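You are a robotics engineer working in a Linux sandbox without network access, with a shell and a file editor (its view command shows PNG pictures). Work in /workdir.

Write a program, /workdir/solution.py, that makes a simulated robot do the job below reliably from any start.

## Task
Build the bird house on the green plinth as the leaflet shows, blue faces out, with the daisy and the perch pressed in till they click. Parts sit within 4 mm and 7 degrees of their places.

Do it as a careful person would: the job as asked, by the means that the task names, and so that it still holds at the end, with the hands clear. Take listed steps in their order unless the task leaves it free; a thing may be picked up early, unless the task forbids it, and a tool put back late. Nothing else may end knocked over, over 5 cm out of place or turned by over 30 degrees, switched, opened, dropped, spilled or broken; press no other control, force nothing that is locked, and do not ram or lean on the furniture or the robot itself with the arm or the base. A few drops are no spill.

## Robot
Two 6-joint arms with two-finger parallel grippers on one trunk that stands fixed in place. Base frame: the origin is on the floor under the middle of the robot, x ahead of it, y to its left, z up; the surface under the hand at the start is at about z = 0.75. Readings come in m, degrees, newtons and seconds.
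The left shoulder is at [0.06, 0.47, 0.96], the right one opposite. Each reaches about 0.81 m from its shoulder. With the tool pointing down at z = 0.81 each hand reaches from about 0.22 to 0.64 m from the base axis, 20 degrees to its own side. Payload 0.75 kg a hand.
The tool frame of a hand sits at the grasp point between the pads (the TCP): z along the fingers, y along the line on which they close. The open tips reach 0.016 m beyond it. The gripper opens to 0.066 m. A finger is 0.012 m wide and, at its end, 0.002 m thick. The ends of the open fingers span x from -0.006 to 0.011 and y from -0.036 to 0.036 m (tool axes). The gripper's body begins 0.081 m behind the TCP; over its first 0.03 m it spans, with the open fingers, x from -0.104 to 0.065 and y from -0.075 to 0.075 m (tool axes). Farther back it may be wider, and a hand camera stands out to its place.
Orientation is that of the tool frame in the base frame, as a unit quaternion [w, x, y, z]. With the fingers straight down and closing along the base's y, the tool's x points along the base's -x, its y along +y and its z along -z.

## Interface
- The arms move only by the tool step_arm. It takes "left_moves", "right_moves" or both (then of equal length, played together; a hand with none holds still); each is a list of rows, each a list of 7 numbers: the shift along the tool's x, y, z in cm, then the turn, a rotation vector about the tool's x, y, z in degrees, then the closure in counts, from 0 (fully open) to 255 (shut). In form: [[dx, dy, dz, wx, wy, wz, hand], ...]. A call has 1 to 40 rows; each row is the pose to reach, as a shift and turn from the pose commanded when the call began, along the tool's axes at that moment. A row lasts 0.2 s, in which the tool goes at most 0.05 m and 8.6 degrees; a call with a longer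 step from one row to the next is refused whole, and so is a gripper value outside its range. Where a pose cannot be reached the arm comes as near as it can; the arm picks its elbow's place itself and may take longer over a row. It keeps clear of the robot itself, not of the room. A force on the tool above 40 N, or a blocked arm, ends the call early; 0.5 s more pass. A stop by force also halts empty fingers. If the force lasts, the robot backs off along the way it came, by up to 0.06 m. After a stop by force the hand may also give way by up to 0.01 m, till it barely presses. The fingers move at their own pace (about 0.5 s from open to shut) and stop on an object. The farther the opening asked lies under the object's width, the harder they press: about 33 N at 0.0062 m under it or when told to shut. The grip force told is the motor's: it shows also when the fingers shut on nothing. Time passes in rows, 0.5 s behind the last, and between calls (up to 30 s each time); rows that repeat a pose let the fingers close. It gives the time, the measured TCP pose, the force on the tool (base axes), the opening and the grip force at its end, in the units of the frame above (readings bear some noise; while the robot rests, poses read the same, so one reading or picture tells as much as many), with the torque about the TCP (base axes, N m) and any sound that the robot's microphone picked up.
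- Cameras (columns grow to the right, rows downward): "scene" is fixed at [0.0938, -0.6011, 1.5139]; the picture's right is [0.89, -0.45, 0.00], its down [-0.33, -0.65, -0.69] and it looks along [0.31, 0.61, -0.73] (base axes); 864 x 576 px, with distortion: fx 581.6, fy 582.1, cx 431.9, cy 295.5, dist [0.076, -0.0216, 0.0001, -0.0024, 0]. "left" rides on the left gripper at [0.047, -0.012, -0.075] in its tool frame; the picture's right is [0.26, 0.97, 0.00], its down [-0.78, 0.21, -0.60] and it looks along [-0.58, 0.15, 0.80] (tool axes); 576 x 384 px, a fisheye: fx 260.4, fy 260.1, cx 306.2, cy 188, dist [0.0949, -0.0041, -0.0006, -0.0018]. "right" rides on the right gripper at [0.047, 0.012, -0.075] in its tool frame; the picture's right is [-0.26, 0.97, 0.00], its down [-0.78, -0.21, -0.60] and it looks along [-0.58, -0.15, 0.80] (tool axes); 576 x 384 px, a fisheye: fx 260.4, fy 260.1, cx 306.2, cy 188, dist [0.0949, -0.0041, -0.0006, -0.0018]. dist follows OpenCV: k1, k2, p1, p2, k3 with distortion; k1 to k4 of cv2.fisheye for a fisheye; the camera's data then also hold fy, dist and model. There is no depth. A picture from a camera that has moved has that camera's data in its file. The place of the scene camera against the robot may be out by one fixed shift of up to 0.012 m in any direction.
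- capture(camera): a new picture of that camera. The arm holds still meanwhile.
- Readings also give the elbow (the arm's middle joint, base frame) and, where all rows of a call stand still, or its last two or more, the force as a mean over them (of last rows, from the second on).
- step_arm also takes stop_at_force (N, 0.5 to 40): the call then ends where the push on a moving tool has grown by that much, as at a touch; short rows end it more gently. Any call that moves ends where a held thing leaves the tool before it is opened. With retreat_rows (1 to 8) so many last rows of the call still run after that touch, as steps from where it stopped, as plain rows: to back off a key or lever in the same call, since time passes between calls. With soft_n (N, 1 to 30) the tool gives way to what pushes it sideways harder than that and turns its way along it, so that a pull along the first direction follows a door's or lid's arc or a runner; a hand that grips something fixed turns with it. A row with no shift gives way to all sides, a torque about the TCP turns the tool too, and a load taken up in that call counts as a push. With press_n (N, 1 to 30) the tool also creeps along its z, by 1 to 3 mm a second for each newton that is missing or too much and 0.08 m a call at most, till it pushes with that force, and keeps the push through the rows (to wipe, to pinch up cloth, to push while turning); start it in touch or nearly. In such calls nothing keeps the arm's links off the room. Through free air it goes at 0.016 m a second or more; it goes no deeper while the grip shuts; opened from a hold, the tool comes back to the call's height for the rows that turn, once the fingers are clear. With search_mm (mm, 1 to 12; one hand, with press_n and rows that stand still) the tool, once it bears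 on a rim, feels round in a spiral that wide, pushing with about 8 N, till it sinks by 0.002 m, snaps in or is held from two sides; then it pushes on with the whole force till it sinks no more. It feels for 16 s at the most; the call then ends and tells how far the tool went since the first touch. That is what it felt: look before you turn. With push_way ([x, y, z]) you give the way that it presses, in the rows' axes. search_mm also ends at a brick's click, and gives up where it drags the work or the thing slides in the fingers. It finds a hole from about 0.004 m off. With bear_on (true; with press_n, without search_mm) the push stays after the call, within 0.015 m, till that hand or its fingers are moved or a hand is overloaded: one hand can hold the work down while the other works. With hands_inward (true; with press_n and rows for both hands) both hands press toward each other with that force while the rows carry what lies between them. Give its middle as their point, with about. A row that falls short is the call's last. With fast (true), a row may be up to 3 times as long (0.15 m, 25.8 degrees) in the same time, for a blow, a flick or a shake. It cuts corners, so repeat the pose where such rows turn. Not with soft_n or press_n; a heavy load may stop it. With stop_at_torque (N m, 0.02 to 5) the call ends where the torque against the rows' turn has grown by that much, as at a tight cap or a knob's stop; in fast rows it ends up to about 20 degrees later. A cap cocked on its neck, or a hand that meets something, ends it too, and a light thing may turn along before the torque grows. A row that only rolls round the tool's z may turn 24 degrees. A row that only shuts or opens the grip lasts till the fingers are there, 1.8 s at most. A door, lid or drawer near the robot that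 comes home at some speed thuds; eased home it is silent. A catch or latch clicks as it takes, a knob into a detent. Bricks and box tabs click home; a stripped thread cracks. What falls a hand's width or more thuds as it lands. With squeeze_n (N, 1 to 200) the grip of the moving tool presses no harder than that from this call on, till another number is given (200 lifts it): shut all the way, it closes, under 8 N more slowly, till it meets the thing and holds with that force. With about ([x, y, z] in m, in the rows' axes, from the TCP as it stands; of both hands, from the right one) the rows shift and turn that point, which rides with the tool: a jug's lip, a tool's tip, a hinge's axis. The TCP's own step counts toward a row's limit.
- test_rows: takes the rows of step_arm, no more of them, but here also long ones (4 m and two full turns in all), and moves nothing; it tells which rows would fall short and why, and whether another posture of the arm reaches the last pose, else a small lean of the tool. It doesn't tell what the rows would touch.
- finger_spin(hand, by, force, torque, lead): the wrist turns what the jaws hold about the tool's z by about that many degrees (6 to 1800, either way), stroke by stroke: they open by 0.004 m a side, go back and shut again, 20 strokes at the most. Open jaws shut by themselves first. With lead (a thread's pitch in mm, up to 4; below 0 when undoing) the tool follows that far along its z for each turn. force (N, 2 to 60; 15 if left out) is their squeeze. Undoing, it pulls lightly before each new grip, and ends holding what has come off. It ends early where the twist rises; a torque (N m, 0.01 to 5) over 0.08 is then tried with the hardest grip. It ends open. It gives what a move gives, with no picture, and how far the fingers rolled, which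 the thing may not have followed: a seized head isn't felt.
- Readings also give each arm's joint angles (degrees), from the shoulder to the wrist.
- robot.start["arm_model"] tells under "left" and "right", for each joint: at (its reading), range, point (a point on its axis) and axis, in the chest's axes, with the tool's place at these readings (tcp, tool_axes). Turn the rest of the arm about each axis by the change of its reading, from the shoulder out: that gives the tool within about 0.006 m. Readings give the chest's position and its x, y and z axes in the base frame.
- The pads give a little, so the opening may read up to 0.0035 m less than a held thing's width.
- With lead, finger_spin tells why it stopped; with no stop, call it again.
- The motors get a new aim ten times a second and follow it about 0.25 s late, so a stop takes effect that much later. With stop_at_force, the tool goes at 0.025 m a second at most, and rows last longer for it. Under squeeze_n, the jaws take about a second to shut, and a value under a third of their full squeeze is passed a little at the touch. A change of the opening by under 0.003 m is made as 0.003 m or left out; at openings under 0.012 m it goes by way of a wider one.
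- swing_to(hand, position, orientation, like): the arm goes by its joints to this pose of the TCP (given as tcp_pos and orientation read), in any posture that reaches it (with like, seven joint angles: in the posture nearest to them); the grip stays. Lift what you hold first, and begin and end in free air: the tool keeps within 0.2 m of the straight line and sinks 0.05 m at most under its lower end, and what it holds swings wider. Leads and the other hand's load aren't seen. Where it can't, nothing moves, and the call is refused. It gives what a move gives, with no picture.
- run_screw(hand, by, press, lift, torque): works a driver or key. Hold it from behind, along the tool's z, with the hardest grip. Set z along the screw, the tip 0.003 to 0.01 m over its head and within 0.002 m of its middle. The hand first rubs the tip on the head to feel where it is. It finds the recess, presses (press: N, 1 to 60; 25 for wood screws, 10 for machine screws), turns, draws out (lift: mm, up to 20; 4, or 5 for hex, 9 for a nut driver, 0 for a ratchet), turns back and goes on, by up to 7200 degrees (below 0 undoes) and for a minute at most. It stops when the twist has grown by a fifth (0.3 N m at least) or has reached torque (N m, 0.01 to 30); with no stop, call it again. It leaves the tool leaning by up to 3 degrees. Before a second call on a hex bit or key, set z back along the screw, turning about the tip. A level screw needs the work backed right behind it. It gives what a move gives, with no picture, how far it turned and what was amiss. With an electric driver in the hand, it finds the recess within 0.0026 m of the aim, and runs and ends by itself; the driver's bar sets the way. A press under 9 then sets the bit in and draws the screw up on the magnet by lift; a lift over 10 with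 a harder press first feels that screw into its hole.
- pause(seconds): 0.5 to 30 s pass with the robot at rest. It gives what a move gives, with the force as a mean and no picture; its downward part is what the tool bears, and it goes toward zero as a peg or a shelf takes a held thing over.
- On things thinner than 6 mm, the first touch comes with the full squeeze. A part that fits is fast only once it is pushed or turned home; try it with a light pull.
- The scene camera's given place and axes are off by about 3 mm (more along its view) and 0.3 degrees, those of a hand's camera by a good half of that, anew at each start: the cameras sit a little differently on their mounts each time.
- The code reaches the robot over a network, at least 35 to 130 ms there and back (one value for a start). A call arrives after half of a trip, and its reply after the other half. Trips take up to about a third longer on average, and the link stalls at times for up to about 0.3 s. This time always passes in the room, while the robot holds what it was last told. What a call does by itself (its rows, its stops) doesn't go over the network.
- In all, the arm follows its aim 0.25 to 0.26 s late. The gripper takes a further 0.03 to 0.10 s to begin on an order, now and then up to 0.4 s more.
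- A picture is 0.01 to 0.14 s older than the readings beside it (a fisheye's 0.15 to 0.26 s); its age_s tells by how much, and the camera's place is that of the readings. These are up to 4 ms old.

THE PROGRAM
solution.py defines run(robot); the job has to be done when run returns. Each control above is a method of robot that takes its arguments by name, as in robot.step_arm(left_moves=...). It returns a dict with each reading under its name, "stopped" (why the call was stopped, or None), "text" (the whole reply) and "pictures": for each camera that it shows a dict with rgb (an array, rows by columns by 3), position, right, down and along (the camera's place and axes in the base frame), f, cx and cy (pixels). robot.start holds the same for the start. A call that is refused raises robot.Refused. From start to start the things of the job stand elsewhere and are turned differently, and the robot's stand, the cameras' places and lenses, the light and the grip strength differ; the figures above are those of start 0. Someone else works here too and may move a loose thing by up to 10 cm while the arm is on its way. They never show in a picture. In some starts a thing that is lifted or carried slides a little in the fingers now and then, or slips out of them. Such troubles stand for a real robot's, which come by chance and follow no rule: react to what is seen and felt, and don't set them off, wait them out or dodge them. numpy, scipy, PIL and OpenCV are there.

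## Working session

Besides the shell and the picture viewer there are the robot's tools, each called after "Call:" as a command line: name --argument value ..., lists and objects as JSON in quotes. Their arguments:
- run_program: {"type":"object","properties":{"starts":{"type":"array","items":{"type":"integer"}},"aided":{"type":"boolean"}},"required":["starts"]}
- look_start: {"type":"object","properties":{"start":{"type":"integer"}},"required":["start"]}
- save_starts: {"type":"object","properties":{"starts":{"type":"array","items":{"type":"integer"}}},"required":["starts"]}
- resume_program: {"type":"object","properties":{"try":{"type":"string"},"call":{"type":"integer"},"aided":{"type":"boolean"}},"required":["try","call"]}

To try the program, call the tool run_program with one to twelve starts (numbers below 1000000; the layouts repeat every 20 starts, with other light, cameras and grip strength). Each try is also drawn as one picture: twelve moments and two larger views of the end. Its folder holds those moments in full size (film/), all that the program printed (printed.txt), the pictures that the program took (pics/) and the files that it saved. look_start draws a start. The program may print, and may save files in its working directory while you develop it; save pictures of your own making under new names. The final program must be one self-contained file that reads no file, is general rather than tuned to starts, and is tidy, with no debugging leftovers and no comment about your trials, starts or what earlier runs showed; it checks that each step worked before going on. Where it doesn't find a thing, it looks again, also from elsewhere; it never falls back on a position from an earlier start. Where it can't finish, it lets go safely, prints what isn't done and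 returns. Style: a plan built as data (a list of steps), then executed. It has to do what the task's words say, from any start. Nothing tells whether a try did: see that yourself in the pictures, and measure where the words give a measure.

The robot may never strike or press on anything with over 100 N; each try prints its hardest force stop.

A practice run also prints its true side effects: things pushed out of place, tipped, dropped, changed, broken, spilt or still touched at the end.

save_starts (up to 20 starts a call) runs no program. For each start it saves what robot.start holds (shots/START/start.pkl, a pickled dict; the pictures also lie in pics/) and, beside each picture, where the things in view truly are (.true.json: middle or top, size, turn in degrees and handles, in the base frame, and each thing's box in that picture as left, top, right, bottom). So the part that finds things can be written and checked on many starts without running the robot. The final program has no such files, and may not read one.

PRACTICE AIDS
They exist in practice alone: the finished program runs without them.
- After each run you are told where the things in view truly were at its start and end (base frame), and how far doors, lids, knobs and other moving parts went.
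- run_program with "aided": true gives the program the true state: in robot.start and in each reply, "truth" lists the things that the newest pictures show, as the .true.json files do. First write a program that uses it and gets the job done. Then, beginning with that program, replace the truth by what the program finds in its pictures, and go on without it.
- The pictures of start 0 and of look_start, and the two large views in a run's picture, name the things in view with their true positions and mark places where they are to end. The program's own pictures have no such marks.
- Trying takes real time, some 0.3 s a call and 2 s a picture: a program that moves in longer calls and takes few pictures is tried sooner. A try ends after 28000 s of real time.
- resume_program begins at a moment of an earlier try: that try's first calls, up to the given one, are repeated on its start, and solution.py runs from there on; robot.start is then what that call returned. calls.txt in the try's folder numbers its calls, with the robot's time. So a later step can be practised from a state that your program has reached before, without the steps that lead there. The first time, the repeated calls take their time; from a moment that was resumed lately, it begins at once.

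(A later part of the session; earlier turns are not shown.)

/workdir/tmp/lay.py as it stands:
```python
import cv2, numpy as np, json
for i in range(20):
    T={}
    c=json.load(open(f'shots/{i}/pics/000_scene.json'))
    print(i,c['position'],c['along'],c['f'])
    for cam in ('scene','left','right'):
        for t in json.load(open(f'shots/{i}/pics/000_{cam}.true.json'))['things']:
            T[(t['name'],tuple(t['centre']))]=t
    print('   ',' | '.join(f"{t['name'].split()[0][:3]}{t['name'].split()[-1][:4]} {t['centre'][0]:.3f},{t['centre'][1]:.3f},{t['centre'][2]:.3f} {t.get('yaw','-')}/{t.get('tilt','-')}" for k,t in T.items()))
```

Call:
run_program --starts '[0]' --aided true

```text
start 0: the program ran to its end; ended at 22 s after 19 calls; force stops 0; side effects: none; picture: runs/002_start0/film.png
truly, at the start (base frame, m): bird house plinth middle [0.429, 0.044, 0.763], turned -77.0 degrees; grooved post middle [0.388, 0.292, 0.82], turned -84.0 degrees; grooved post middle [0.467, 0.3, 0.82], turned 6.0 degrees; grooved post middle [0.394, 0.227, 0.82], turned -84.0 degrees; grooved post middle [0.474, 0.236, 0.82], turned -174.0 degrees; side wall middle [0.343, 0.408, 0.81], turned -84.0 degrees; side wall middle [0.391, 0.413, 0.81], turned -84.0 degrees; drilled gable middle [0.442, 0.418, 0.841], turned -84.0 degrees; plain gable middle [0.487, 0.423, 0.841], turned -84.0 degrees; picket fence middle [0.438, -0.333, 0.792], turned -90.0 degrees; picket fence middle [0.491, -0.333, 0.792], turned -90.0 degrees; pitched roof middle [0.452, -0.173, 0.809], turned -90.0 degrees; daisy ring middle [0.364, -0.285, 0.767], turned -90.0 degrees; perch peg middle [0.351, -0.373, 0.767], turned 79.0 degrees; parts board middle [0.432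, -0.233, 0.761], turned -90.0 degrees; leaflet middle [0.65, -0.19, 0.883], turned -90.0 degrees
truly, at the end (base frame, m): bird house plinth middle [0.429, 0.044, 0.763], turned -77.0 degrees; grooved post middle [0.388, 0.292, 0.82], turned -84.0 degrees; grooved post middle [0.467, 0.3, 0.82], turned 6.0 degrees; grooved post middle [0.394, 0.227, 0.82], turned -84.0 degrees; grooved post middle [0.474, 0.236, 0.82], turned -174.0 degrees; side wall middle [0.343, 0.408, 0.81], turned -84.0 degrees; side wall middle [0.391, 0.413, 0.81], turned -84.0 degrees; drilled gable middle [0.442, 0.418, 0.841], turned -84.0 degrees; plain gable middle [0.487, 0.423, 0.841], turned -84.0 degrees; picket fence middle [0.438, -0.333, 0.792], turned -90.0 degrees; picket fence middle [0.491, -0.333, 0.792], turned -90.0 degrees; pitched roof middle [0.452, -0.173, 0.809], turned -90.0 degrees; daisy ring middle [0.364, -0.285, 0.767], turned -90.0 degrees; perch peg middle [0.351, -0.373, 0.767], turned 79.0 degrees; parts board middle [0.432, -0.233, 0.761], turned -90.0 degrees; leaflet middle [0.65, -0.19, 0.883], turned -90.0 degrees
truly, parts that move: thirty second key slides from 0 (shut) to 2 (open) mm: -0 at the start, -0 to -0 on the way, -0 at the end; sixty second key slides from 0 (shut) to 2 (open) mm: -0 at the start, -0 to -0 on the way, -0 at the end

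left_elbow: [0.127, 0.3879, 1.247]
right_tcp_pos: [0.4494, -0.1799, 1.0411]
right_orientation: [0.203, -0.002, 0.979, -0.01]
right_ft_force: [6.4, 5.3, 1.2]
right_mean force: [5.76, 5.14, 0.62]
right_ft_torque: [-0.05, 0.19, -0.05]
right_width: 0.0659
right_grip_force: 0.0
right_joint angles: [43.4, 13.5, 0.0, 79.1, -17.5, 71.6, 46.4]
right_elbow: [0.153, -0.382, 1.2381]
right joints allow a turn about the tool's z of: [120.0, -220.0]
chest position: [-0.0, -0.0, 0.9599]
chest axes: [[1.0, 0.0, 0.0], [0.0, 1.0, 0.0], [0.0, 0.0, 1.0]]
go [ 0.585 -0.035  0.955] err mm [-34.3 -37.3  18.9] deg [-0.8  1.  -0.2] None [44.4, 57.8, 0.0, 15.3, -17.1, 89.8, 41.8] [-4.6, -4.0, 0.0] []
0.60263991355896 dict_keys(['stopped', 'text', 'taken', 'truth', 'pictures']) None
go [ 0.585 -0.135  0.955] err mm [-33.8 -35.3   6.5] deg [-1.2  1.8 -0.3] None [36.4, 33.2, 0.0, 63.2, -15.8, 66.1, 40.5] [11.0, 7.9, 0.7] []
0.6912055015563965 dict_keys(['stopped', 'text', 'taken', 'truth', 'pictures']) None
go [ 0.585 -0.235  0.955] err mm [-33.2 -35.5  11. ] deg [-0.8  1.8 -0.2] None [26.1, 22.0, 0.0, 80.8, -12.7, 57.2, 31.1] [7.9, 5.3, 0.9] []
0.5538551807403564 dict_keys(['stopped', 'text', 'taken', 'truth', 'pictures']) None
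go [ 0.585 -0.335  0.955] err mm [-33.1 -34.4  10.9] deg [-0.3  1.9 -0.2] None [13.8, 15.6, 0.0, 90.6, -7.3, 51.7, 17.3] [9.6, 2.3, 0.0] []
0.6011428833007812 dict_keys(['stopped', 'text', 'taken', 'truth', 'pictures']) None
go [ 0.56  -0.035  0.9  ] err mm [-35.5 -32.6  20.3] deg [-0.4  0.8  0.4] None [46.5, 45.9, 0.0, 48.5, -18.6, 69.7, 50.1] [-8.5, -9.3, -1.2] []
0.8104593753814697 dict_keys(['stopped', 'text', 'taken', 'truth', 'pictures']) None
go [ 0.56  -0.135  0.9  ] err mm [-31.3 -33.7   9.5] deg [-1.2  1.6 -0.3] None [38.1, 31.9, 0.0, 75.7, -18.3, 55.8, 46.1] [9.1, 7.7, -0.9] []
0.5907511711120605 dict_keys(['stopped', 'text', 'taken', 'truth', 'pictures']) None
go [ 0.56  -0.235  0.9  ] err mm [-34.2 -34.3  10.5] deg [-0.8  1.7 -0.3] None [27.7, 21.2, 0.0, 93.3, -15.8, 46.1, 36.8] [8.5, 4.6, -0.2] []
0.6187751293182373 dict_keys(['stopped', 'text', 'taken', 'truth', 'pictures']) None
go [ 0.56  -0.335  0.9  ] err mm [-34.7 -33.9  15.4] deg [-0.3  1.7 -0.2] None [14.8, 14.5, 0.0, 102.6, -9.3, 40.8, 20.6] [9.1, 3.3, -1.0] []
0.8780434131622314 dict_keys(['stopped', 'text', 'taken', 'truth', 'pictures']) None
taken
go [ 0.45 -0.18  1.05] err mm [-32.1 -33.8  14.5] deg [-1.   1.5  0.2] None [42.9, 4.0, 0.0, 87.4, -17.2, 72.3, 45.3] [0.7, -0.3, -4.4] []
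```

```bash
cd /workdir; ls -R runs/002_start0 | head -80; head -c 3500 runs/002_start0/printed.txt; cat runs/002_start0/calls.txt | head -30
```

```text
runs/002_start0:
calls.txt
film
film.png
pics
printed.txt
solution.py

runs/002_start0/film:
00_0s.png
01_0s.png
02_6s.png
03_6s.png
04_13s.png
05_13s.png
06_19s.png
07_19s.png
08_22s.png
09_22s.png
10_22s.png
11_22s.png

runs/002_start0/pics:
000_left.json
000_left.png
000_right.json
000_right.png
000_scene.json
000_scene.png
003_right.json
003_right.png
006_right.json
006_right.png
008_right.json
008_right.png
010_right.json
010_right.png
013_right.json
013_right.png
015_right.json
015_right.png
017_right.json
017_right.png
020_right.json
020_right.png
022_scene.json
022_scene.png
/workdir/runs/002_start0 ['.link', 'solution.py', 'printed.txt', 'pics'] True
['Refused', 'start']
[{'name': 'bird house plinth', 'centre': [0.429, 0.044, 0.763], 'size': [0.19, 0.17, 0.026], 'yaw': -77.0, 'tilt': 0, 'foot_top_z': [0.75, 0.776]}, {'name': 'grooved post', 'centre': [0.388, 0.292, 0.82], 'size': [0.022, 0.022, 0.115], 'yaw': -84.0, 'tilt': 0, 'foot_top_z': [0.763, 0.878]}, {'name': 'grooved post', 'centre': [0.467, 0.3, 0.82], 'size': [0.022, 0.022, 0.115], 'yaw': 6.0, 'tilt': 0, 'foot_top_z': [0.763, 0.878]}, {'name': 'grooved post', 'centre': [0.394, 0.227, 0.82], 'size': [0.022, 0.022, 0.115], 'yaw': -84.0, 'tilt': 0, 'foot_top_z': [0.763, 0.878]}, {'name': 'grooved post', 'centre': [0.474, 0.236, 0.82], 'size': [0.022, 0.022, 0.115], 'yaw': -174.0, 'tilt': 0, 'foot_top_z': [0.763, 0.878]}, {'name': 'side wall', 'centre': [0.343, 0.408, 0.81], 'size': [0.086, 0.095, 0.006], 'yaw': -84.0, 'tilt': 90, 'foot_top_z': [0.763, 0.858]}, {'name': 'side wall', 'centre': [0.391, 0.413, 0.81], 'size': [0.086, 0.095, 0.006], 'yaw': -84.0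, 'tilt': 90, 'foot_top_z': [0.763, 0.858]}, {'name': 'drilled gable', 'centre': [0.442, 0.418, 0.841], 'size': [0.122, 0.156, 0.006], 'yaw': -84.0, 'tilt': 87, 'foot_top_z': [0.763, 0.92]}, {'name': 'plain gable', 'centre': [0.487, 0.423, 0.841], 'size': [0.122, 0.156, 0.006], 'yaw': -84.0, 'tilt': 89, 'foot_top_z': [0.763, 0.92]}, {'name': 'picket fence', 'centre': [0.438, -0.333, 0.792], 'size': [0.06, 0.006, 0.058], 'yaw': -90.0, 'tilt': 0, 'foot_top_z': [0.763, 0.821]}, {'name': 'picket fence', 'centre': [0.491, -0.333, 0.792], 'size': [0.06, 0.006, 0.058], 'yaw': -90.0, 'tilt': 0, 'foot_top_z': [0.763, 0.821]}, {'name': 'pitched roof', 'centre': [0.452, -0.173, 0.809], 'size': [0.156, 0.152, 0.1], 'yaw': -90.0, 'tilt': 0, 'foot_top_z': [0.759, 0.859]}, {'name': 'daisy ring', 'centre': [0.364, -0.285, 0.767], 'size': [0.052, 0.052, 0.017], 'yaw': -90.0, 'tilt': 0, 'foot_top_z': [0.759, 0.776]}, {'name': 'perch peg', 'centre': [0.351, -0.373, 0.767], 'size': [0.016, 0.016, 0.049], 'yaw': 79.0, 'tilt': 90, 'foot_top_z': [0.757, 0.776]}, {'name': 'parts board', 'centre': [0.432, -0.233, 0.761], 'size': [0.3, 0.21, 0.023], 'yaw': -90.0, 'tilt': 0, 'foot_top_z': [0.75, 0.773]}, {'name': 'leaflet', 'centre': [0.65, -0.19, 0.883], 'size': [0.42, 0.193, 0.265], 'yaw': -90.0, 'tilt': 0, 'foot_top_z': [0.75, 1.015]}]
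go [ 0.45 -0.18  1.05] err mm [-0.6  0.1 -8.9] deg [-1.2  1.6 -0. ] None [43.4, 13.5, 0.0, 79.1, -17.5, 71.6, 46.4] [6.4, 5.3, 1.2] []
clock: 1.8
left_tcp_pos: [0.3149, 0.1607, 1.0788]
left_orientation: [-0.005, 0.002, 1.0, 0.007]
left_ft_force: [-0.4, 0.0, -0.4]
left_mean force: [0.1, 0.0, -0.05]
left_ft_torque: [-0.01, -0.03, -0.04]
left_width: 0.0659
left_grip_force: 0.1
left_joint angles: [50.5, 9.0, 0.0, 74.9, 0.0, 97.0, 50.3]
left_elbow: [0.127, 0.3879, 1.247]
right_tcp_pos: [0.4494, -0.1799, 1.0411]
right_orientation: [0.203, -0.002, 0.979, -0.01]
right_ft_force: [6.4, 5.3, 1.2]
right_mean force: [5.76, 5.14, 0.62]
right_ft_torque: [-0.05, 0.19, -0.05]
right_width: 0.0659
right_grip_force: 0.0
right_joint angles: [43.4, 13.5, 0.0, 79.1, -17.5, 71.6, 46.4]
right_elbow: [0.153, -0.382, 1.2381]
right joints allow a turn about the tool's z of: [120.0, -220.0]
chest position: [-0.0, -0.0, 0.9599]
chest axes: [[1.0, 0.0, 0.0], [0.0, 1.0, 0.0], [0.0, 0.0, 1.0]]
go [ 0.585 -0.035  0.955] err mm [-34.3 -37.3  18.9] deg [-0.8  1.  -0.2] None [44.4, 57.8, 0.0, 15.3, -17.1, 89.8, 41.8] [-4.6, -41 1.8 s step_arm
2 3.9 s step_arm
3 4.0 s capture
4 6.0 s step_arm
5 6.0 s capture
6 7.9 s step_arm
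7 7.9 s capture
8 9.7 s step_arm
9 9.8 s capture
10 13.0 s step_arm
11 13.1 s capture
12 14.9 s step_arm
13 15.0 s capture
14 16.8 s step_arm
15 16.9 s capture
16 18.7 s step_arm
17 18.8 s capture
18 21.6 s step_arm
19 21.6 s capture
```

```bash
cd /workdir; cat > tmp/mk.py <<'E'
#!/usr/bin/env python3
# montage: mk.py out cols scale files...
import sys, cv2, numpy as np, os
out,cols,sc=sys.argv[1],int(sys.argv[2]),float(sys.argv[3])
ims=[]
for f in sys.argv[4:]:
    crop=None
    if '@' in f: f,c=f.split('@'); crop=list(map(int,c.split(',')))
    im=cv2.imread(f)
    if crop: im=im[crop[1]:crop[3],crop[0]:crop[2]]
    im=cv2.resize(im,None,fx=sc,fy=sc,interpolation=cv2.INTER_CUBIC if sc>1 else cv2.INTER_AREA)
    cv2.putText(im,os.path.basename(f)[:-4],(3,14),0,0.5,(0,0,255),1)
    ims.append(im)
H=max(i.shape[0] for i in ims); W=max(i.shape[1] for i in ims)
ims=[cv2.copyMakeBorder(i,0,H-i.shape[0],0,W-i.shape[1],0) for i in ims]
while len(ims)%cols: ims.append(np.zeros_like(ims[0]))
cv2.imwrite(out,np.vstack([np.hstack(ims[j:j+cols]) for j in range(0,len(ims),cols)]))
E
P=runs/002_start0/pics; python3 tmp/mk.py tmp/a.jpg 2 1.4 $P/0{03,06,08,10,13,15,17,20}_right.png
```

```text
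(no output)
```

View /workdir/tmp/a.jpg

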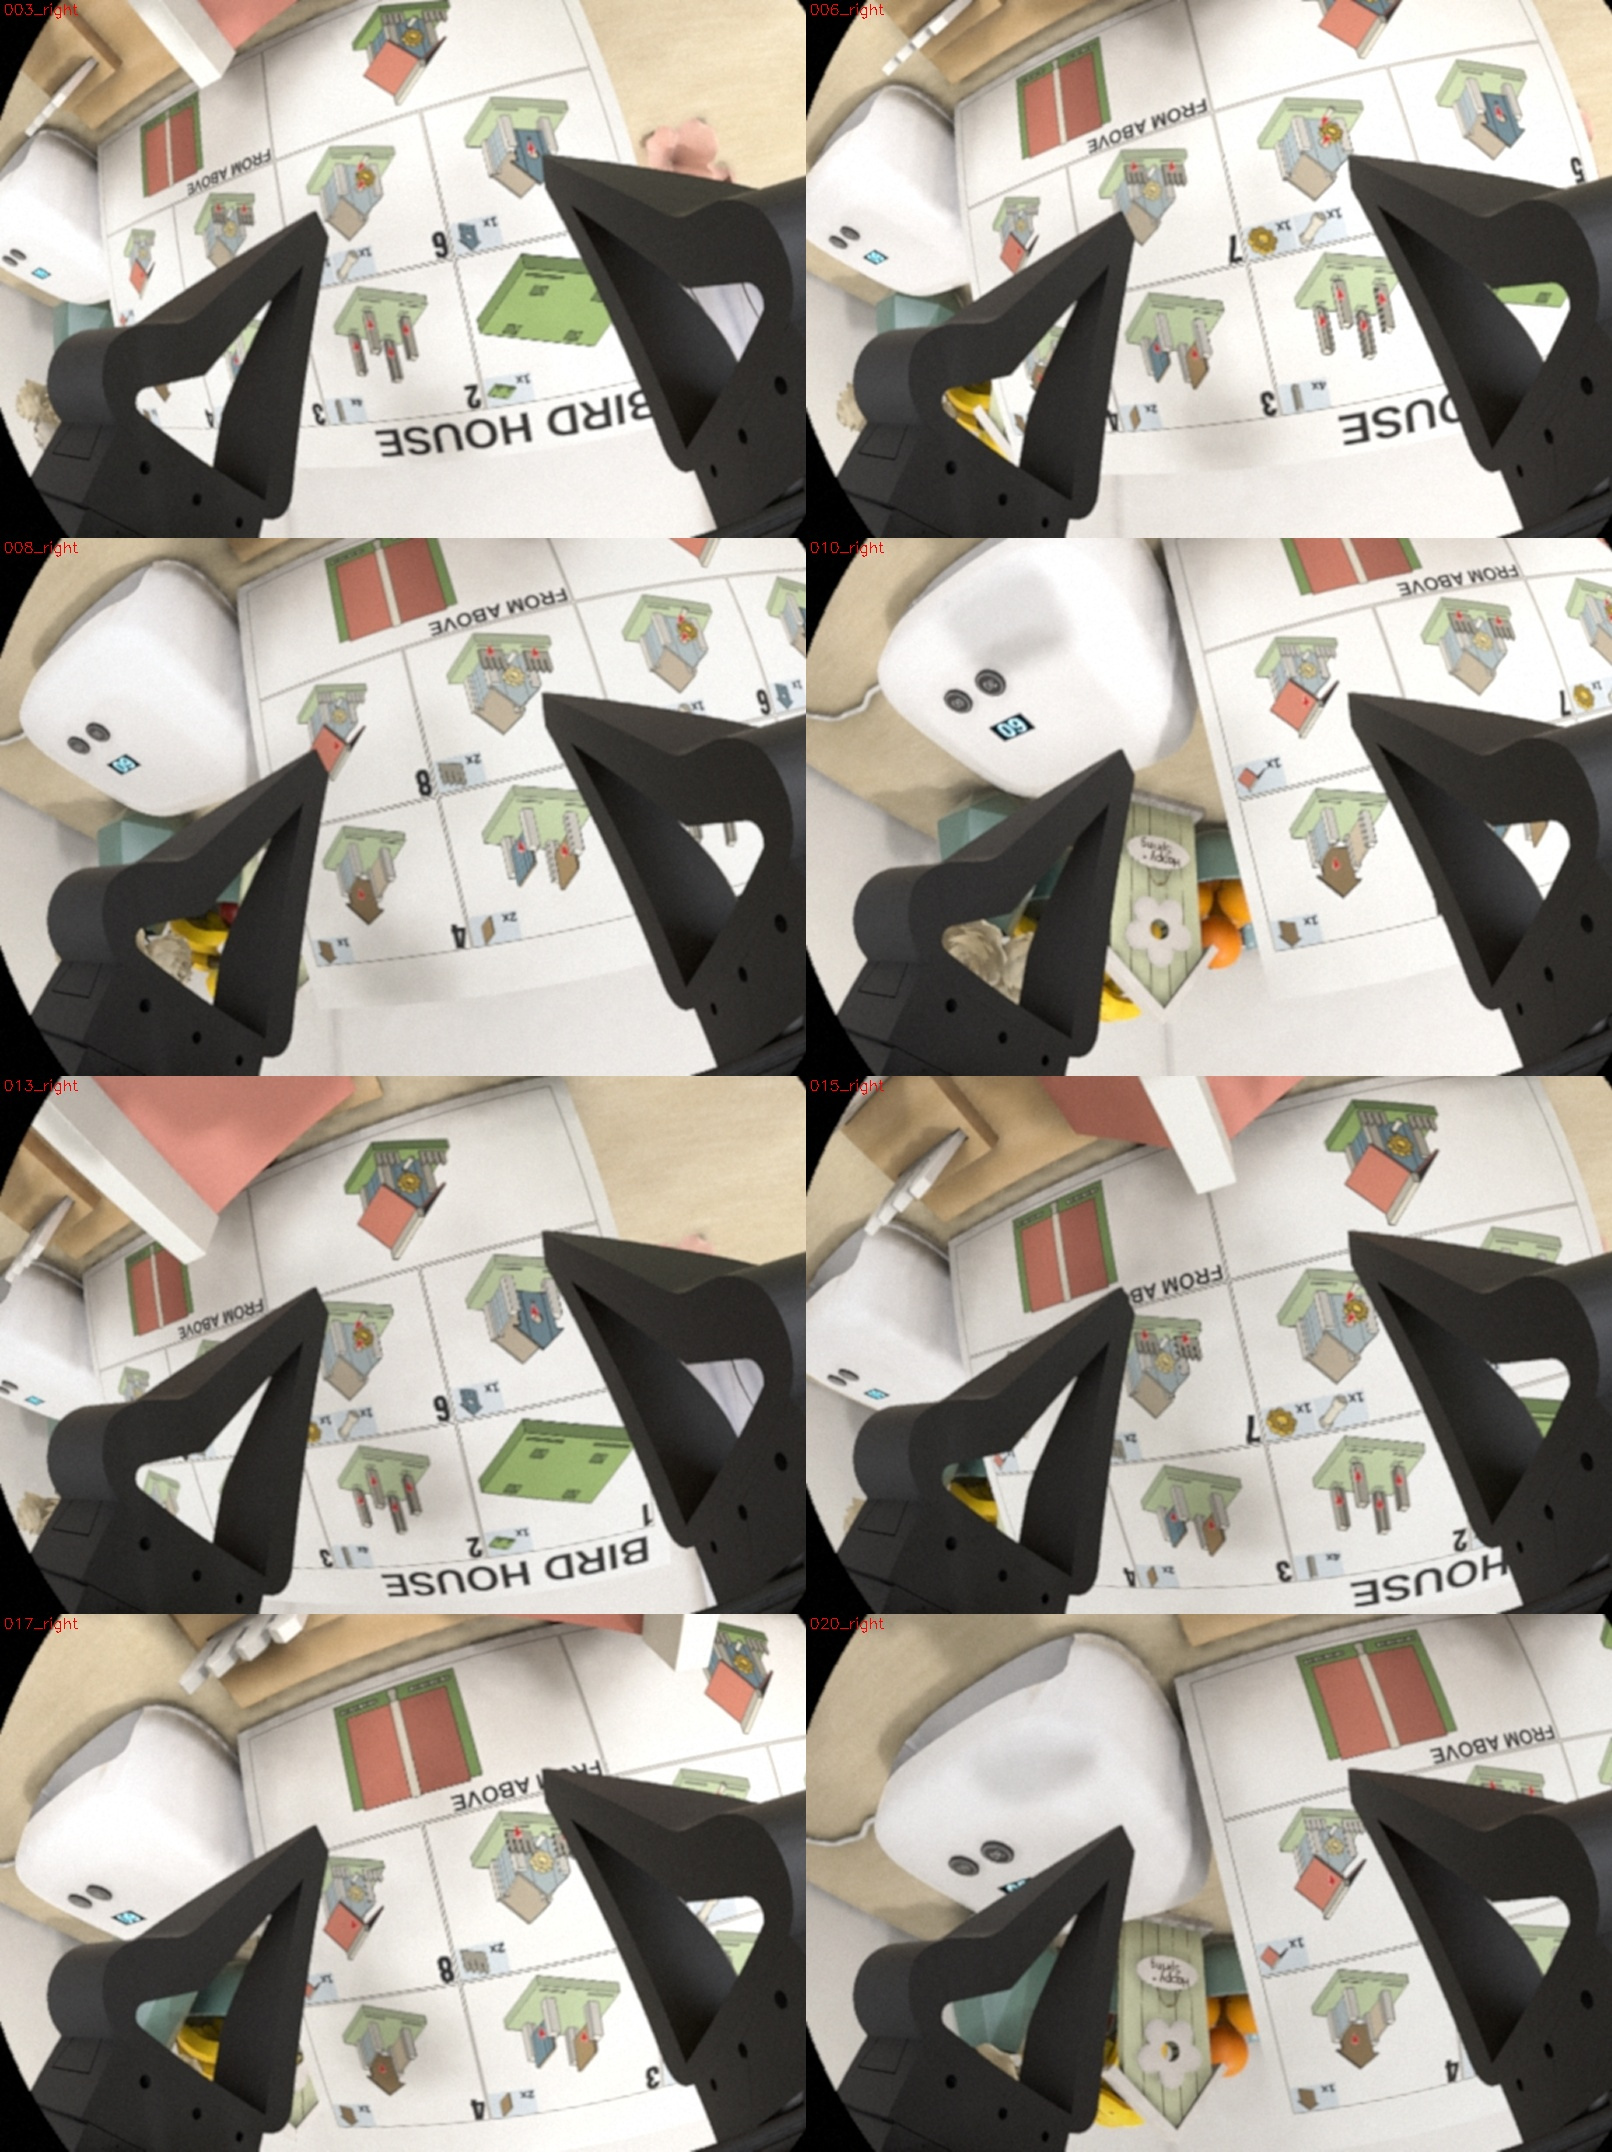

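```bash
cd /workdir; python3 - <<'E'
import cv2, numpy as np
P='runs/002_start0/pics/'
L=[('006',388,218),('008',400,215),('010',385,215),('006',480,75),('006',365,95),('008',360,100),('010',352,100),('015',410,55)]
ims=[]
for n,x,y in L:
    im=cv2.imread(P+n+'_right.png')
    im=cv2.getRectSubPix(im,(104,104),(x,y))
    ims.append(cv2.resize(im,None,fx=4,fy=4,interpolation=cv2.INTER_LANCZOS4)[::-1,::-1])
cv2.imwrite('tmp/a.jpg',np.vstack([np.hstack(ims[:4]),np.hstack(ims[4:])]))
E
```

```text
(no output)
```

View /workdir/tmp/a.jpg

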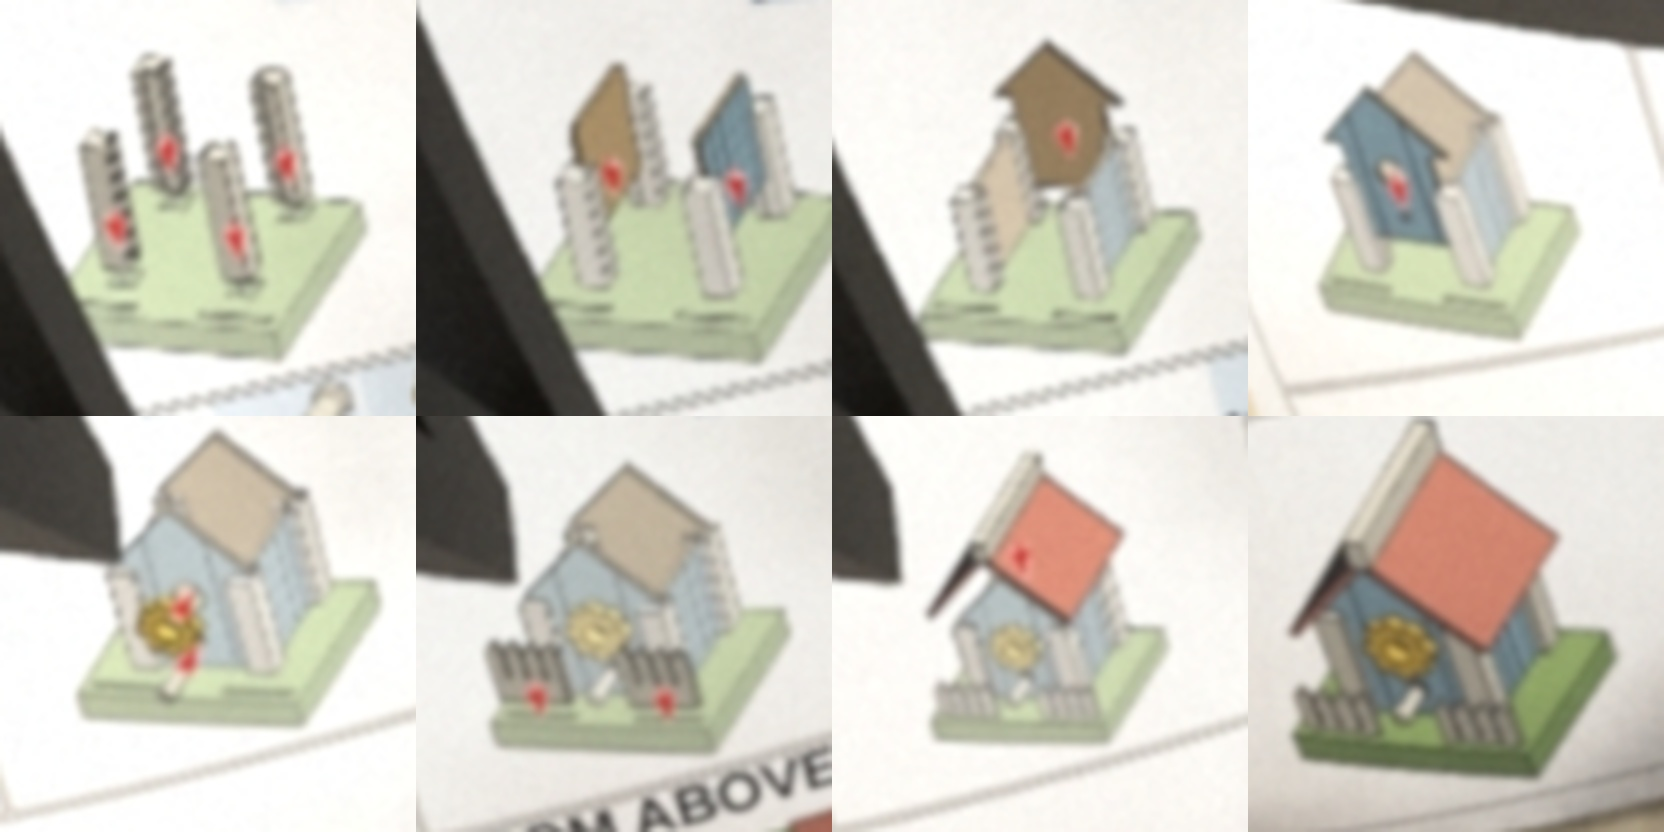

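```bash
cd /workdir
mkdir -p src dev; cat > dev/kin.py <<'E'
import numpy as np
from scipy.spatial.transform import Rotation as Rot
def rx(a): c,s=np.cos(a),np.sin(a); return np.array([[1,0,0],[0,c,-s],[0,s,c]])
def ry(a): c,s=np.cos(a),np.sin(a); return np.array([[c,0,s],[0,1,0],[-s,0,c]])
def rz(a): c,s=np.cos(a),np.sin(a); return np.array([[c,-s,0],[s,c,0],[0,0,1]])
def pose(R=np.eye(3),p=(0,0,0)):
    T=np.eye(4); T[:3,:3]=R; T[:3,3]=p; return T
def inv(T): return pose(T[:3,:3].T,-T[:3,:3].T@T[:3,3])
def R_of(q): return Rot.from_quat([q[1],q[2],q[3],q[0]]).as_matrix()
def quat(R): q=Rot.from_matrix(R).as_quat(); return [q[3],q[0],q[1],q[2]]
def logR(R): return Rot.from_matrix(R).as_rotvec()
def expR(w): return Rot.from_rotvec(w).as_matrix()
D=np.pi/180
UP=np.array([0.05955,0,0.3]); FORE=0.3; HAND=0.1997
LO=np.array([-175,-104,2,-175,-105,-175])*D; HI=np.array([175,70,178,175,126,175])*D
class Kin:
    def __init__(s,name):
        s.sg=1 if name=='right' else -1
        s.sh=np.array([0.06,-0.47*s.sg,0.9599])
    def frames(s,q):
        R1=rz(s.sg*q[0]); R2=R1@ry(q[1]); e=s.sh+R2@UP; R3=R2@ry(q[2]); w=e+R3[:,2]*FORE
        R4=R3@rz(s.sg*q[3]); R5=R4@ry(q[4]); R6=R5@rz(s.sg*q[5])
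        axes=[np.array([0,0,s.sg]),R1[:,1],R2[:,1],s.sg*R3[:,2],R4[:,1],s.sg*R5[:,2]]
        return pose(R6,w+R6[:,2]*HAND),axes,[s.sh,s.sh,e,w,w,w]
    def fk(s,q): return s.frames(q)[0]
    def jac(s,q):
        T,ax,pt=s.frames(q)
        return np.array([np.r_[np.cross(a,T[:3,3]-p),a] for a,p in zip(ax,pt)]).T
    def ik(s,T,flip=False):
        w=T[:3,3]-T[:3,2]*HAND-s.sh; r=np.hypot(w[0],w[1]); d=np.linalg.norm(w); L=np.linalg.norm(UP); a0=np.arctan2(UP[0],UP[2])
        c=(d*d-L*L-FORE**2)/(2*L*FORE)
        if abs(c)>1: return None
        b=np.arccos(c); q1=np.arctan2(w[1],w[0])
        q2=np.arctan2(r,w[2])-np.arctan2(FORE*np.sin(b),L+FORE*c)-a0; q3=b+a0
        M=(rz(q1)@ry(q2+q3)).T@T[:3,:3]
        k=-1 if flip else 1
        q5=k*np.arccos(np.clip(M[2,2],-1,1)); q4=np.arctan2(k*M[1,2],k*M[0,2]); q6=np.arctan2(k*M[2,1],-k*M[2,0])
        return np.array([s.sg*q1,q2,q3,s.sg*q4,q5,s.sg*q6])
def q6(j): return np.array(j)[[0,1,3,4,5,6]]*D
E
cat > tmp/t1.py <<'E'
import sys,pickle; sys.path.insert(0,'dev')
from kin import *
np.set_printoptions(precision=4,suppress=True,linewidth=200)
for i in range(0,20,2):
    s=pickle.load(open(f'shots/{i}/start.pkl','rb'))
    for n in ('left','right'):
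        m=s['arm_model'][n]; k=Kin(n); T=k.fk(q6(m['at']))
        p=s['pictures'][n]; C=pose(np.array([p['right'],p['down'],p['along']]).T,p['position'])
        X=inv(T)@C
        print(i,n[0],m['point'][1],s['chest position'],(T[:3,3]-s[n+'_tcp_pos'])*1e3,logR(T[:3,:3].T@np.array(m['tool_axes']).T)/D,X[:3,3],logR(X[:3,:3])/D,p['f'],p['cx'],p['cy'],p['dist'], np.abs(k.ik(T)-q6(m['at'])).max()<1e-6)
E
python3 tmp/t1.py
```

```text
0 l [0.06, 0.47, 0.0] [-0.0, -0.0, 0.9599] [-0.1567  0.0974 -0.1009] [ 0.0051 -0.0489 -0.0466] [ 0.047  -0.0126 -0.0749] [-31.2789 -24.0513  72.3682] 260.4 306.2 188.0 [ 0.0949 -0.0041 -0.0006 -0.0018] True
0 r [0.06, -0.47, 0.0] [-0.0, -0.0, 0.9599] [0.143  0.2885 0.129 ] [-0.0031 -0.0422  0.0496] [ 0.0475  0.012  -0.0747] [-25.8314 -33.4254 100.8567] 260.4 306.2 188.0 [ 0.0949 -0.0041 -0.0006 -0.0018] True
2 l [0.06, 0.47, 0.0] [0.0001, -0.0002, 0.96] [-0.0043  0.3493 -0.0912] [-0.0014 -0.0387 -0.0439] [ 0.0476 -0.0125 -0.0747] [-31.2277 -23.9964  72.4687] 260.4 306.2 188.0 [ 0.0949 -0.0041 -0.0006 -0.0018] True
2 r [0.06, -0.47, 0.0] [0.0001, -0.0002, 0.96] [-0.0881  0.0379 -0.0451] [-0.0024 -0.044   0.044 ] [ 0.0464  0.0125 -0.074 ] [-25.7264 -33.4065 100.9214] 260.4 306.2 188.0 [ 0.0949 -0.0041 -0.0006 -0.0018] True
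4 l [0.06, 0.47, 0.0] [-0.0, 0.0, 0.96] [ 0.0185 -0.1257 -0.1053] [ 0.0094 -0.0497 -0.0381] [ 0.0471 -0.0127 -0.075 ] [-31.1808 -23.9666  72.4866] 260.4 306.2 188.0 [ 0.0949 -0.0041 -0.0006 -0.0018] True
4 r [0.06, -0.47, 0.0] [-0.0, 0.0, 0.96] [ 0.14    0.2904 -0.0034] [ 0.0012 -0.05    0.0466] [ 0.0476  0.0126 -0.0746] [-25.6836 -33.3705 100.9336] 260.4 306.2 188.0 [ 0.0949 -0.0041 -0.0006 -0.0018] True
6 l [0.06, 0.47, 0.0] [-0.0001, 0.0, 0.9601] [-0.1985  0.1007  0.0063] [ 0.0027 -0.0487 -0.0493] [ 0.0472 -0.0123 -0.0749] [-31.1157 -24.0507  72.3533] 260.4 306.2 188.0 [ 0.0949 -0.0041 -0.0006 -0.0018] True
6 r [0.06, -0.47, 0.0] [-0.0001, 0.0, 0.9601] [-0.1254  0.0939 -0.2521] [-0.0039 -0.0427  0.0409] [ 0.0473  0.0119 -0.0746] [-25.6791 -33.492  100.8069] 260.4 306.2 188.0 [ 0.0949 -0.0041 -0.0006 -0.0018] True
8 l [0.06, 0.47, 0.0] [0.0, 0.0001, 0.96] [-0.0419  0.0577 -0.0029] [ 0.001  -0.0443 -0.0364] [ 0.0471 -0.0125 -0.0747] [-31.2592 -24.0057  72.3925] 260.4 306.2 188.0 [ 0.0949 -0.0041 -0.0006 -0.0018] True
8 r [0.06, -0.47, 0.0] [0.0, 0.0001, 0.96] [-0.1354  0.0237 -0.0847] [ 0.0045 -0.0375  0.0475] [ 0.0478  0.0122 -0.0743] [-25.7735 -33.4045 100.8504] 260.4 306.2 188.0 [ 0.0949 -0.0041 -0.0006 -0.0018] True
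10 l [0.06, 0.47, 0.0] [0.0, 0.0001, 0.9601] [-0.165   0.0893 -0.1856] [ 0.0059 -0.0482 -0.0471] [ 0.0473 -0.0123 -0.0746] [-31.1827 -24.0105  72.485 ] 260.4 306.2 188.0 [ 0.0949 -0.0041 -0.0006 -0.0018] True
10 r [0.06, -0.47, 0.0] [0.0, 0.0001, 0.9601] [ 0.0051 -0.0941  0.0286] [-0.0037 -0.0429  0.0417] [ 0.0466  0.0125 -0.0743] [-25.6683 -33.4046 100.9542] 260.4 306.2 188.0 [ 0.0949 -0.0041 -0.0006 -0.0018] True
12 l [0.06, 0.47, 0.0] [-0.0001, 0.0, 0.96] [-0.0475 -0.0768  0.0313] [ 0.0025 -0.0484 -0.0435] [ 0.0472 -0.0128 -0.0746] [-31.1872 -24.0177  72.3424] 260.4 306.2 188.0 [ 0.0949 -0.0041 -0.0006 -0.0018] True
12 r [0.06, -0.47, 0.0] [-0.0001, 0.0, 0.96] [ 0.0729 -0.1391 -0.1573] [-0.0069 -0.048   0.0483] [ 0.0468  0.0131 -0.0743] [-25.6972 -33.4334 100.7918] 260.4 306.2 188.0 [ 0.0949 -0.0041 -0.0006 -0.0018] True
14 l [0.06, 0.47, 0.0] [-0.0001, -0.0001, 0.96] [ 0.018  -0.0518 -0.0391] [-0.0054 -0.0477 -0.044 ] [ 0.0471 -0.0128 -0.0748] [-31.2287 -23.9715  72.3765] 260.4 306.2 188.0 [ 0.0949 -0.0041 -0.0006 -0.0018] True
14 r [0.06, -0.47, 0.0] [-0.0001, -0.0001, 0.96] [-0.2419  0.0343 -0.0479] [ 0.0037 -0.0495  0.0475] [ 0.0473  0.013  -0.0744] [-25.7376 -33.3905 100.8237] 260.4 306.2 188.0 [ 0.0949 -0.0041 -0.0006 -0.0018] True
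16 l [0.06, 0.47, 0.0] [0.0001, -0.0, 0.96] [-0.1134 -0.1022 -0.0358] [-0.0007 -0.043  -0.051 ] [ 0.0469 -0.0124 -0.0746] [-31.1869 -24.002   72.3399] 260.4 306.2 188.0 [ 0.0949 -0.0041 -0.0006 -0.0018] True
16 r [0.06, -0.47, 0.0] [0.0001, -0.0, 0.96] [-0.0159  0.0615 -0.1289] [ 0.001  -0.0484  0.0428] [ 0.0475  0.0118 -0.0744] [-25.6947 -33.4261 100.7971] 260.4 306.2 188.0 [ 0.0949 -0.0041 -0.0006 -0.0018] True
18 l [0.06, 0.47, 0.0] [-0.0001, 0.0001, 0.9601] [-0.1411  0.1368 -0.1199] [ 0.0003 -0.0501 -0.0525] [ 0.0473 -0.0127 -0.0747] [-31.2283 -24.0844  72.3464] 260.4 306.2 188.0 [ 0.0949 -0.0041 -0.0006 -0.0018] True
18 r [0.06, -0.47, 0.0] [-0.0001, 0.0001, 0.9601] [ 0.1216  0.1576 -0.0255] [-0.0053 -0.0437  0.0484] [ 0.0468  0.013  -0.0746] [-25.76   -33.465  100.8161] 260.4 306.2 188.0 [ 0.0949 -0.0041 -0.0006 -0.0018] True
```

```bash
cd /workdir; cat > dev/base.py <<'E'
import sys,pickle,time
sys.path.insert(0,'/workdir/dev')
from kin import *
np.set_printoptions(precision=4,suppress=True,linewidth=200)
DOWN=np.array([[-1,0,0],[0,1,0],[0,0,-1.]])
class Log:
    def __init__(s,robot): s.robot=robot; s.start=robot.start; s.Refused=robot.Refused; s.f=open('log.pkl','wb'); pickle.dump(('start',{},robot.start),s.f)
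    def __getattr__(s,n):
        def f(**kw):
            r=getattr(s.robot,n)(**kw); pickle.dump((n,kw,r),s.f); s.f.flush(); return r
        return f
def load(run):
    f=open(run+'/log.pkl','rb'); L=[]
    while True:
        try: L.append(pickle.load(f))
        except EOFError: return L
def campose(p): 
    R=np.array([p['right'],p['down'],p['along']]).T; u,_,v=np.linalg.svd(R); return pose(u@v,p['position'])
class Arm:
    def __init__(s,robot,name):
        s.robot=robot; s.name=name; s.r=robot.start; s.grip=0; s.k=Kin(name)
        s.cmd=pose(DOWN,s.r[name+'_tcp_pos'])
        s.X=inv(s.T)@campose(robot.start['pictures'][name])
    @property
    def T(s): return pose(R_of(s.r[s.name+'_orientation']),s.r[s.name+'_tcp_pos'])
    @property
    def q(s): return q6(s.r[s.name+'_joint angles'])
    def rows(s,Ts,hold=1,**kw):
        rows=[]
        for T in Ts:
            d=inv(s.cmd)@T; rows.append([*map(float,d[:3,3]*100),*map(float,logR(d[:3,:3])/D),s.grip])
        rows+=[rows[-1]]*hold
        s.r=s.robot.step_arm(**{s.name+'_moves':rows},**kw); s.cmd=Ts[-1]
        return s.r
    def line(s,T,step=0.03,**kw):
        d=T[:3,3]-s.cmd[:3,3]; w=logR(T[:3,:3]@s.cmd[:3,:3].T)
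        n=int(max(1,np.ceil(np.linalg.norm(d)/step),np.ceil(np.linalg.norm(w)/D/8)))
        return s.rows([pose(expR(w*i/n)@s.cmd[:3,:3],s.cmd[:3,3]+d*i/n) for i in range(1,n+1)],**kw)
    def joint(s,T):
        q0=s.k.ik(s.cmd); q1=s.k.ik(T); n=1
        while True:
            Ts=[s.k.fk(q0+(q1-q0)*i/n) for i in range(n+1)]
            if all(np.linalg.norm((inv(a)@b)[:3,3])<0.04 and np.linalg.norm(logR((inv(a)@b)[:3,:3]))<8*D for a,b in zip(Ts,Ts[1:])): break
            n+=1
        Ts=Ts[1:]
        while Ts:
            s.rows(Ts[:20],hold=1 if len(Ts)<=20 else 0); Ts=Ts[20:]
    def ok(s,T):
        q=s.k.ik(T); return q is not None and (q>LO+3*D).all() and (q<HI-3*D).all() and q[2]>25*D and q[4]>12*D
    def view(s,target,dist,az,el,off=(0,-0.3)):
        # camera at target+dist*dir(az,el); choose the roll
        d=-np.array([np.cos(az*D)*np.cos(el*D),np.sin(az*D)*np.cos(el*D),np.sin(el*D)]); c=np.array(target)-d*dist
        v=np.array([off[0],off[1],1.]); v/=np.linalg.norm(v)
        R0=Rot.align_vectors([d],[v])[0].as_matrix(); best=None
        for a in range(0,360,10):
            T=pose(expR(d*a*D)@R0,c)@inv(s.X)
            if s.ok(T):
                cost=T[2,2]+0.3*abs(T[2,1])+0.05*np.abs(s.k.ik(T)-s.q).max()
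                if best is None or cost<best[0]: best=(cost,T)
        return best and best[1]
    def err(s):
        T=s.T; return np.r_[(T[:3,3]-s.cmd[:3,3])*1e3,logR(T[:3,:3]@s.cmd[:3,:3].T)/D].round(1)
E
cat > solution.py <<'E'
import sys; sys.path.insert(0,'/workdir/dev')
from base import *
def run(robot):
    robot=Log(robot); tr={}
    for t in robot.start['truth']: tr.setdefault(t['name'],[]).append(np.array(t['centre']))
    L=Arm(robot,'left'); R=Arm(robot,'right')
    def shoot(a,tag,target,dist,views,zmin):
        for az,el in views:
            T=a.view(target,dist,az,el)
            if T is None or T[2,3]<zmin: print(tag,az,el,'no',None if T is None else T[2,3]); continue
            up=a.cmd.copy(); up[2,3]=max(up[2,3],0.98); up2=T.copy(); up2[2,3]=max(up2[2,3],0.98)
            if a.ok(up): a.line(up)
            if a.ok(up2): a.joint(up2); a.line(T)
            else: a.joint(T)
            c=robot.capture(camera=a.name); print(tag,az,el,a.err(),(a.q/D).round(),a.r['stopped'],a.r['clock'])
    R.joint(pose(DOWN,[0.3,-0.4,1.05]))
    shoot(L,'plinth',tr['bird house plinth'][0]+[0,0,0.013],0.2,[(180,80),(180,55),(135,60),(90,65),(220,60)],0.84)
    P=np.mean(tr['grooved post'],0)
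    shoot(L,'posts',P+[0,0,0.03],0.19,[(180,85),(180,60),(225,55),(270,60),(0,65),(310,55)],0.90)
    shoot(L,'walls',tr['side wall'][1]+[0.02,0,0.02],0.22,[(180,80),(180,45),(150,50),(90,55),(0,65),(45,60),(210,50)],0.92)
    L.joint(pose(DOWN,[0.3,0.4,1.05]))
    shoot(R,'roof',tr['pitched roof'][0],0.23,[(180,85),(180,50),(135,55),(225,50),(270,60)],0.88)
    shoot(R,'fence',np.mean(tr['picket fence'],0),0.16,[(180,85),(180,45),(225,50),(270,55)],0.84)
    shoot(R,'daisy',tr['daisy ring'][0],0.135,[(180,85),(200,55),(270,60)],0.80)
    shoot(R,'peg',tr['perch peg'][0],0.135,[(180,85),(180,55),(270,60)],0.80)
    R.joint(pose(DOWN,[0.3,-0.4,1.05]))
    robot.capture(camera='scene')
    # small steps
    T0=pose(rz(-90*D)@ry(-25*D)@DOWN,[0.42,0.06,0.92]); L.joint(T0)
    print('small steps')
    for ax in range(3):
        for d in [1,2,3,4,6,8,7,6,5,4,3,2,0,-2,0]:
            T=T0.copy(); T[ax,3]+=d*1e-3; L.rows([T],hold=1); print(ax,d,((L.T[:3,3]-T0[:3,3])*1e3).round(1),L.err(),L.r['left_ft_force'],L.r['left_ft_torque'],(L.q/D).round(1))
E
```

```text
(no output)
```

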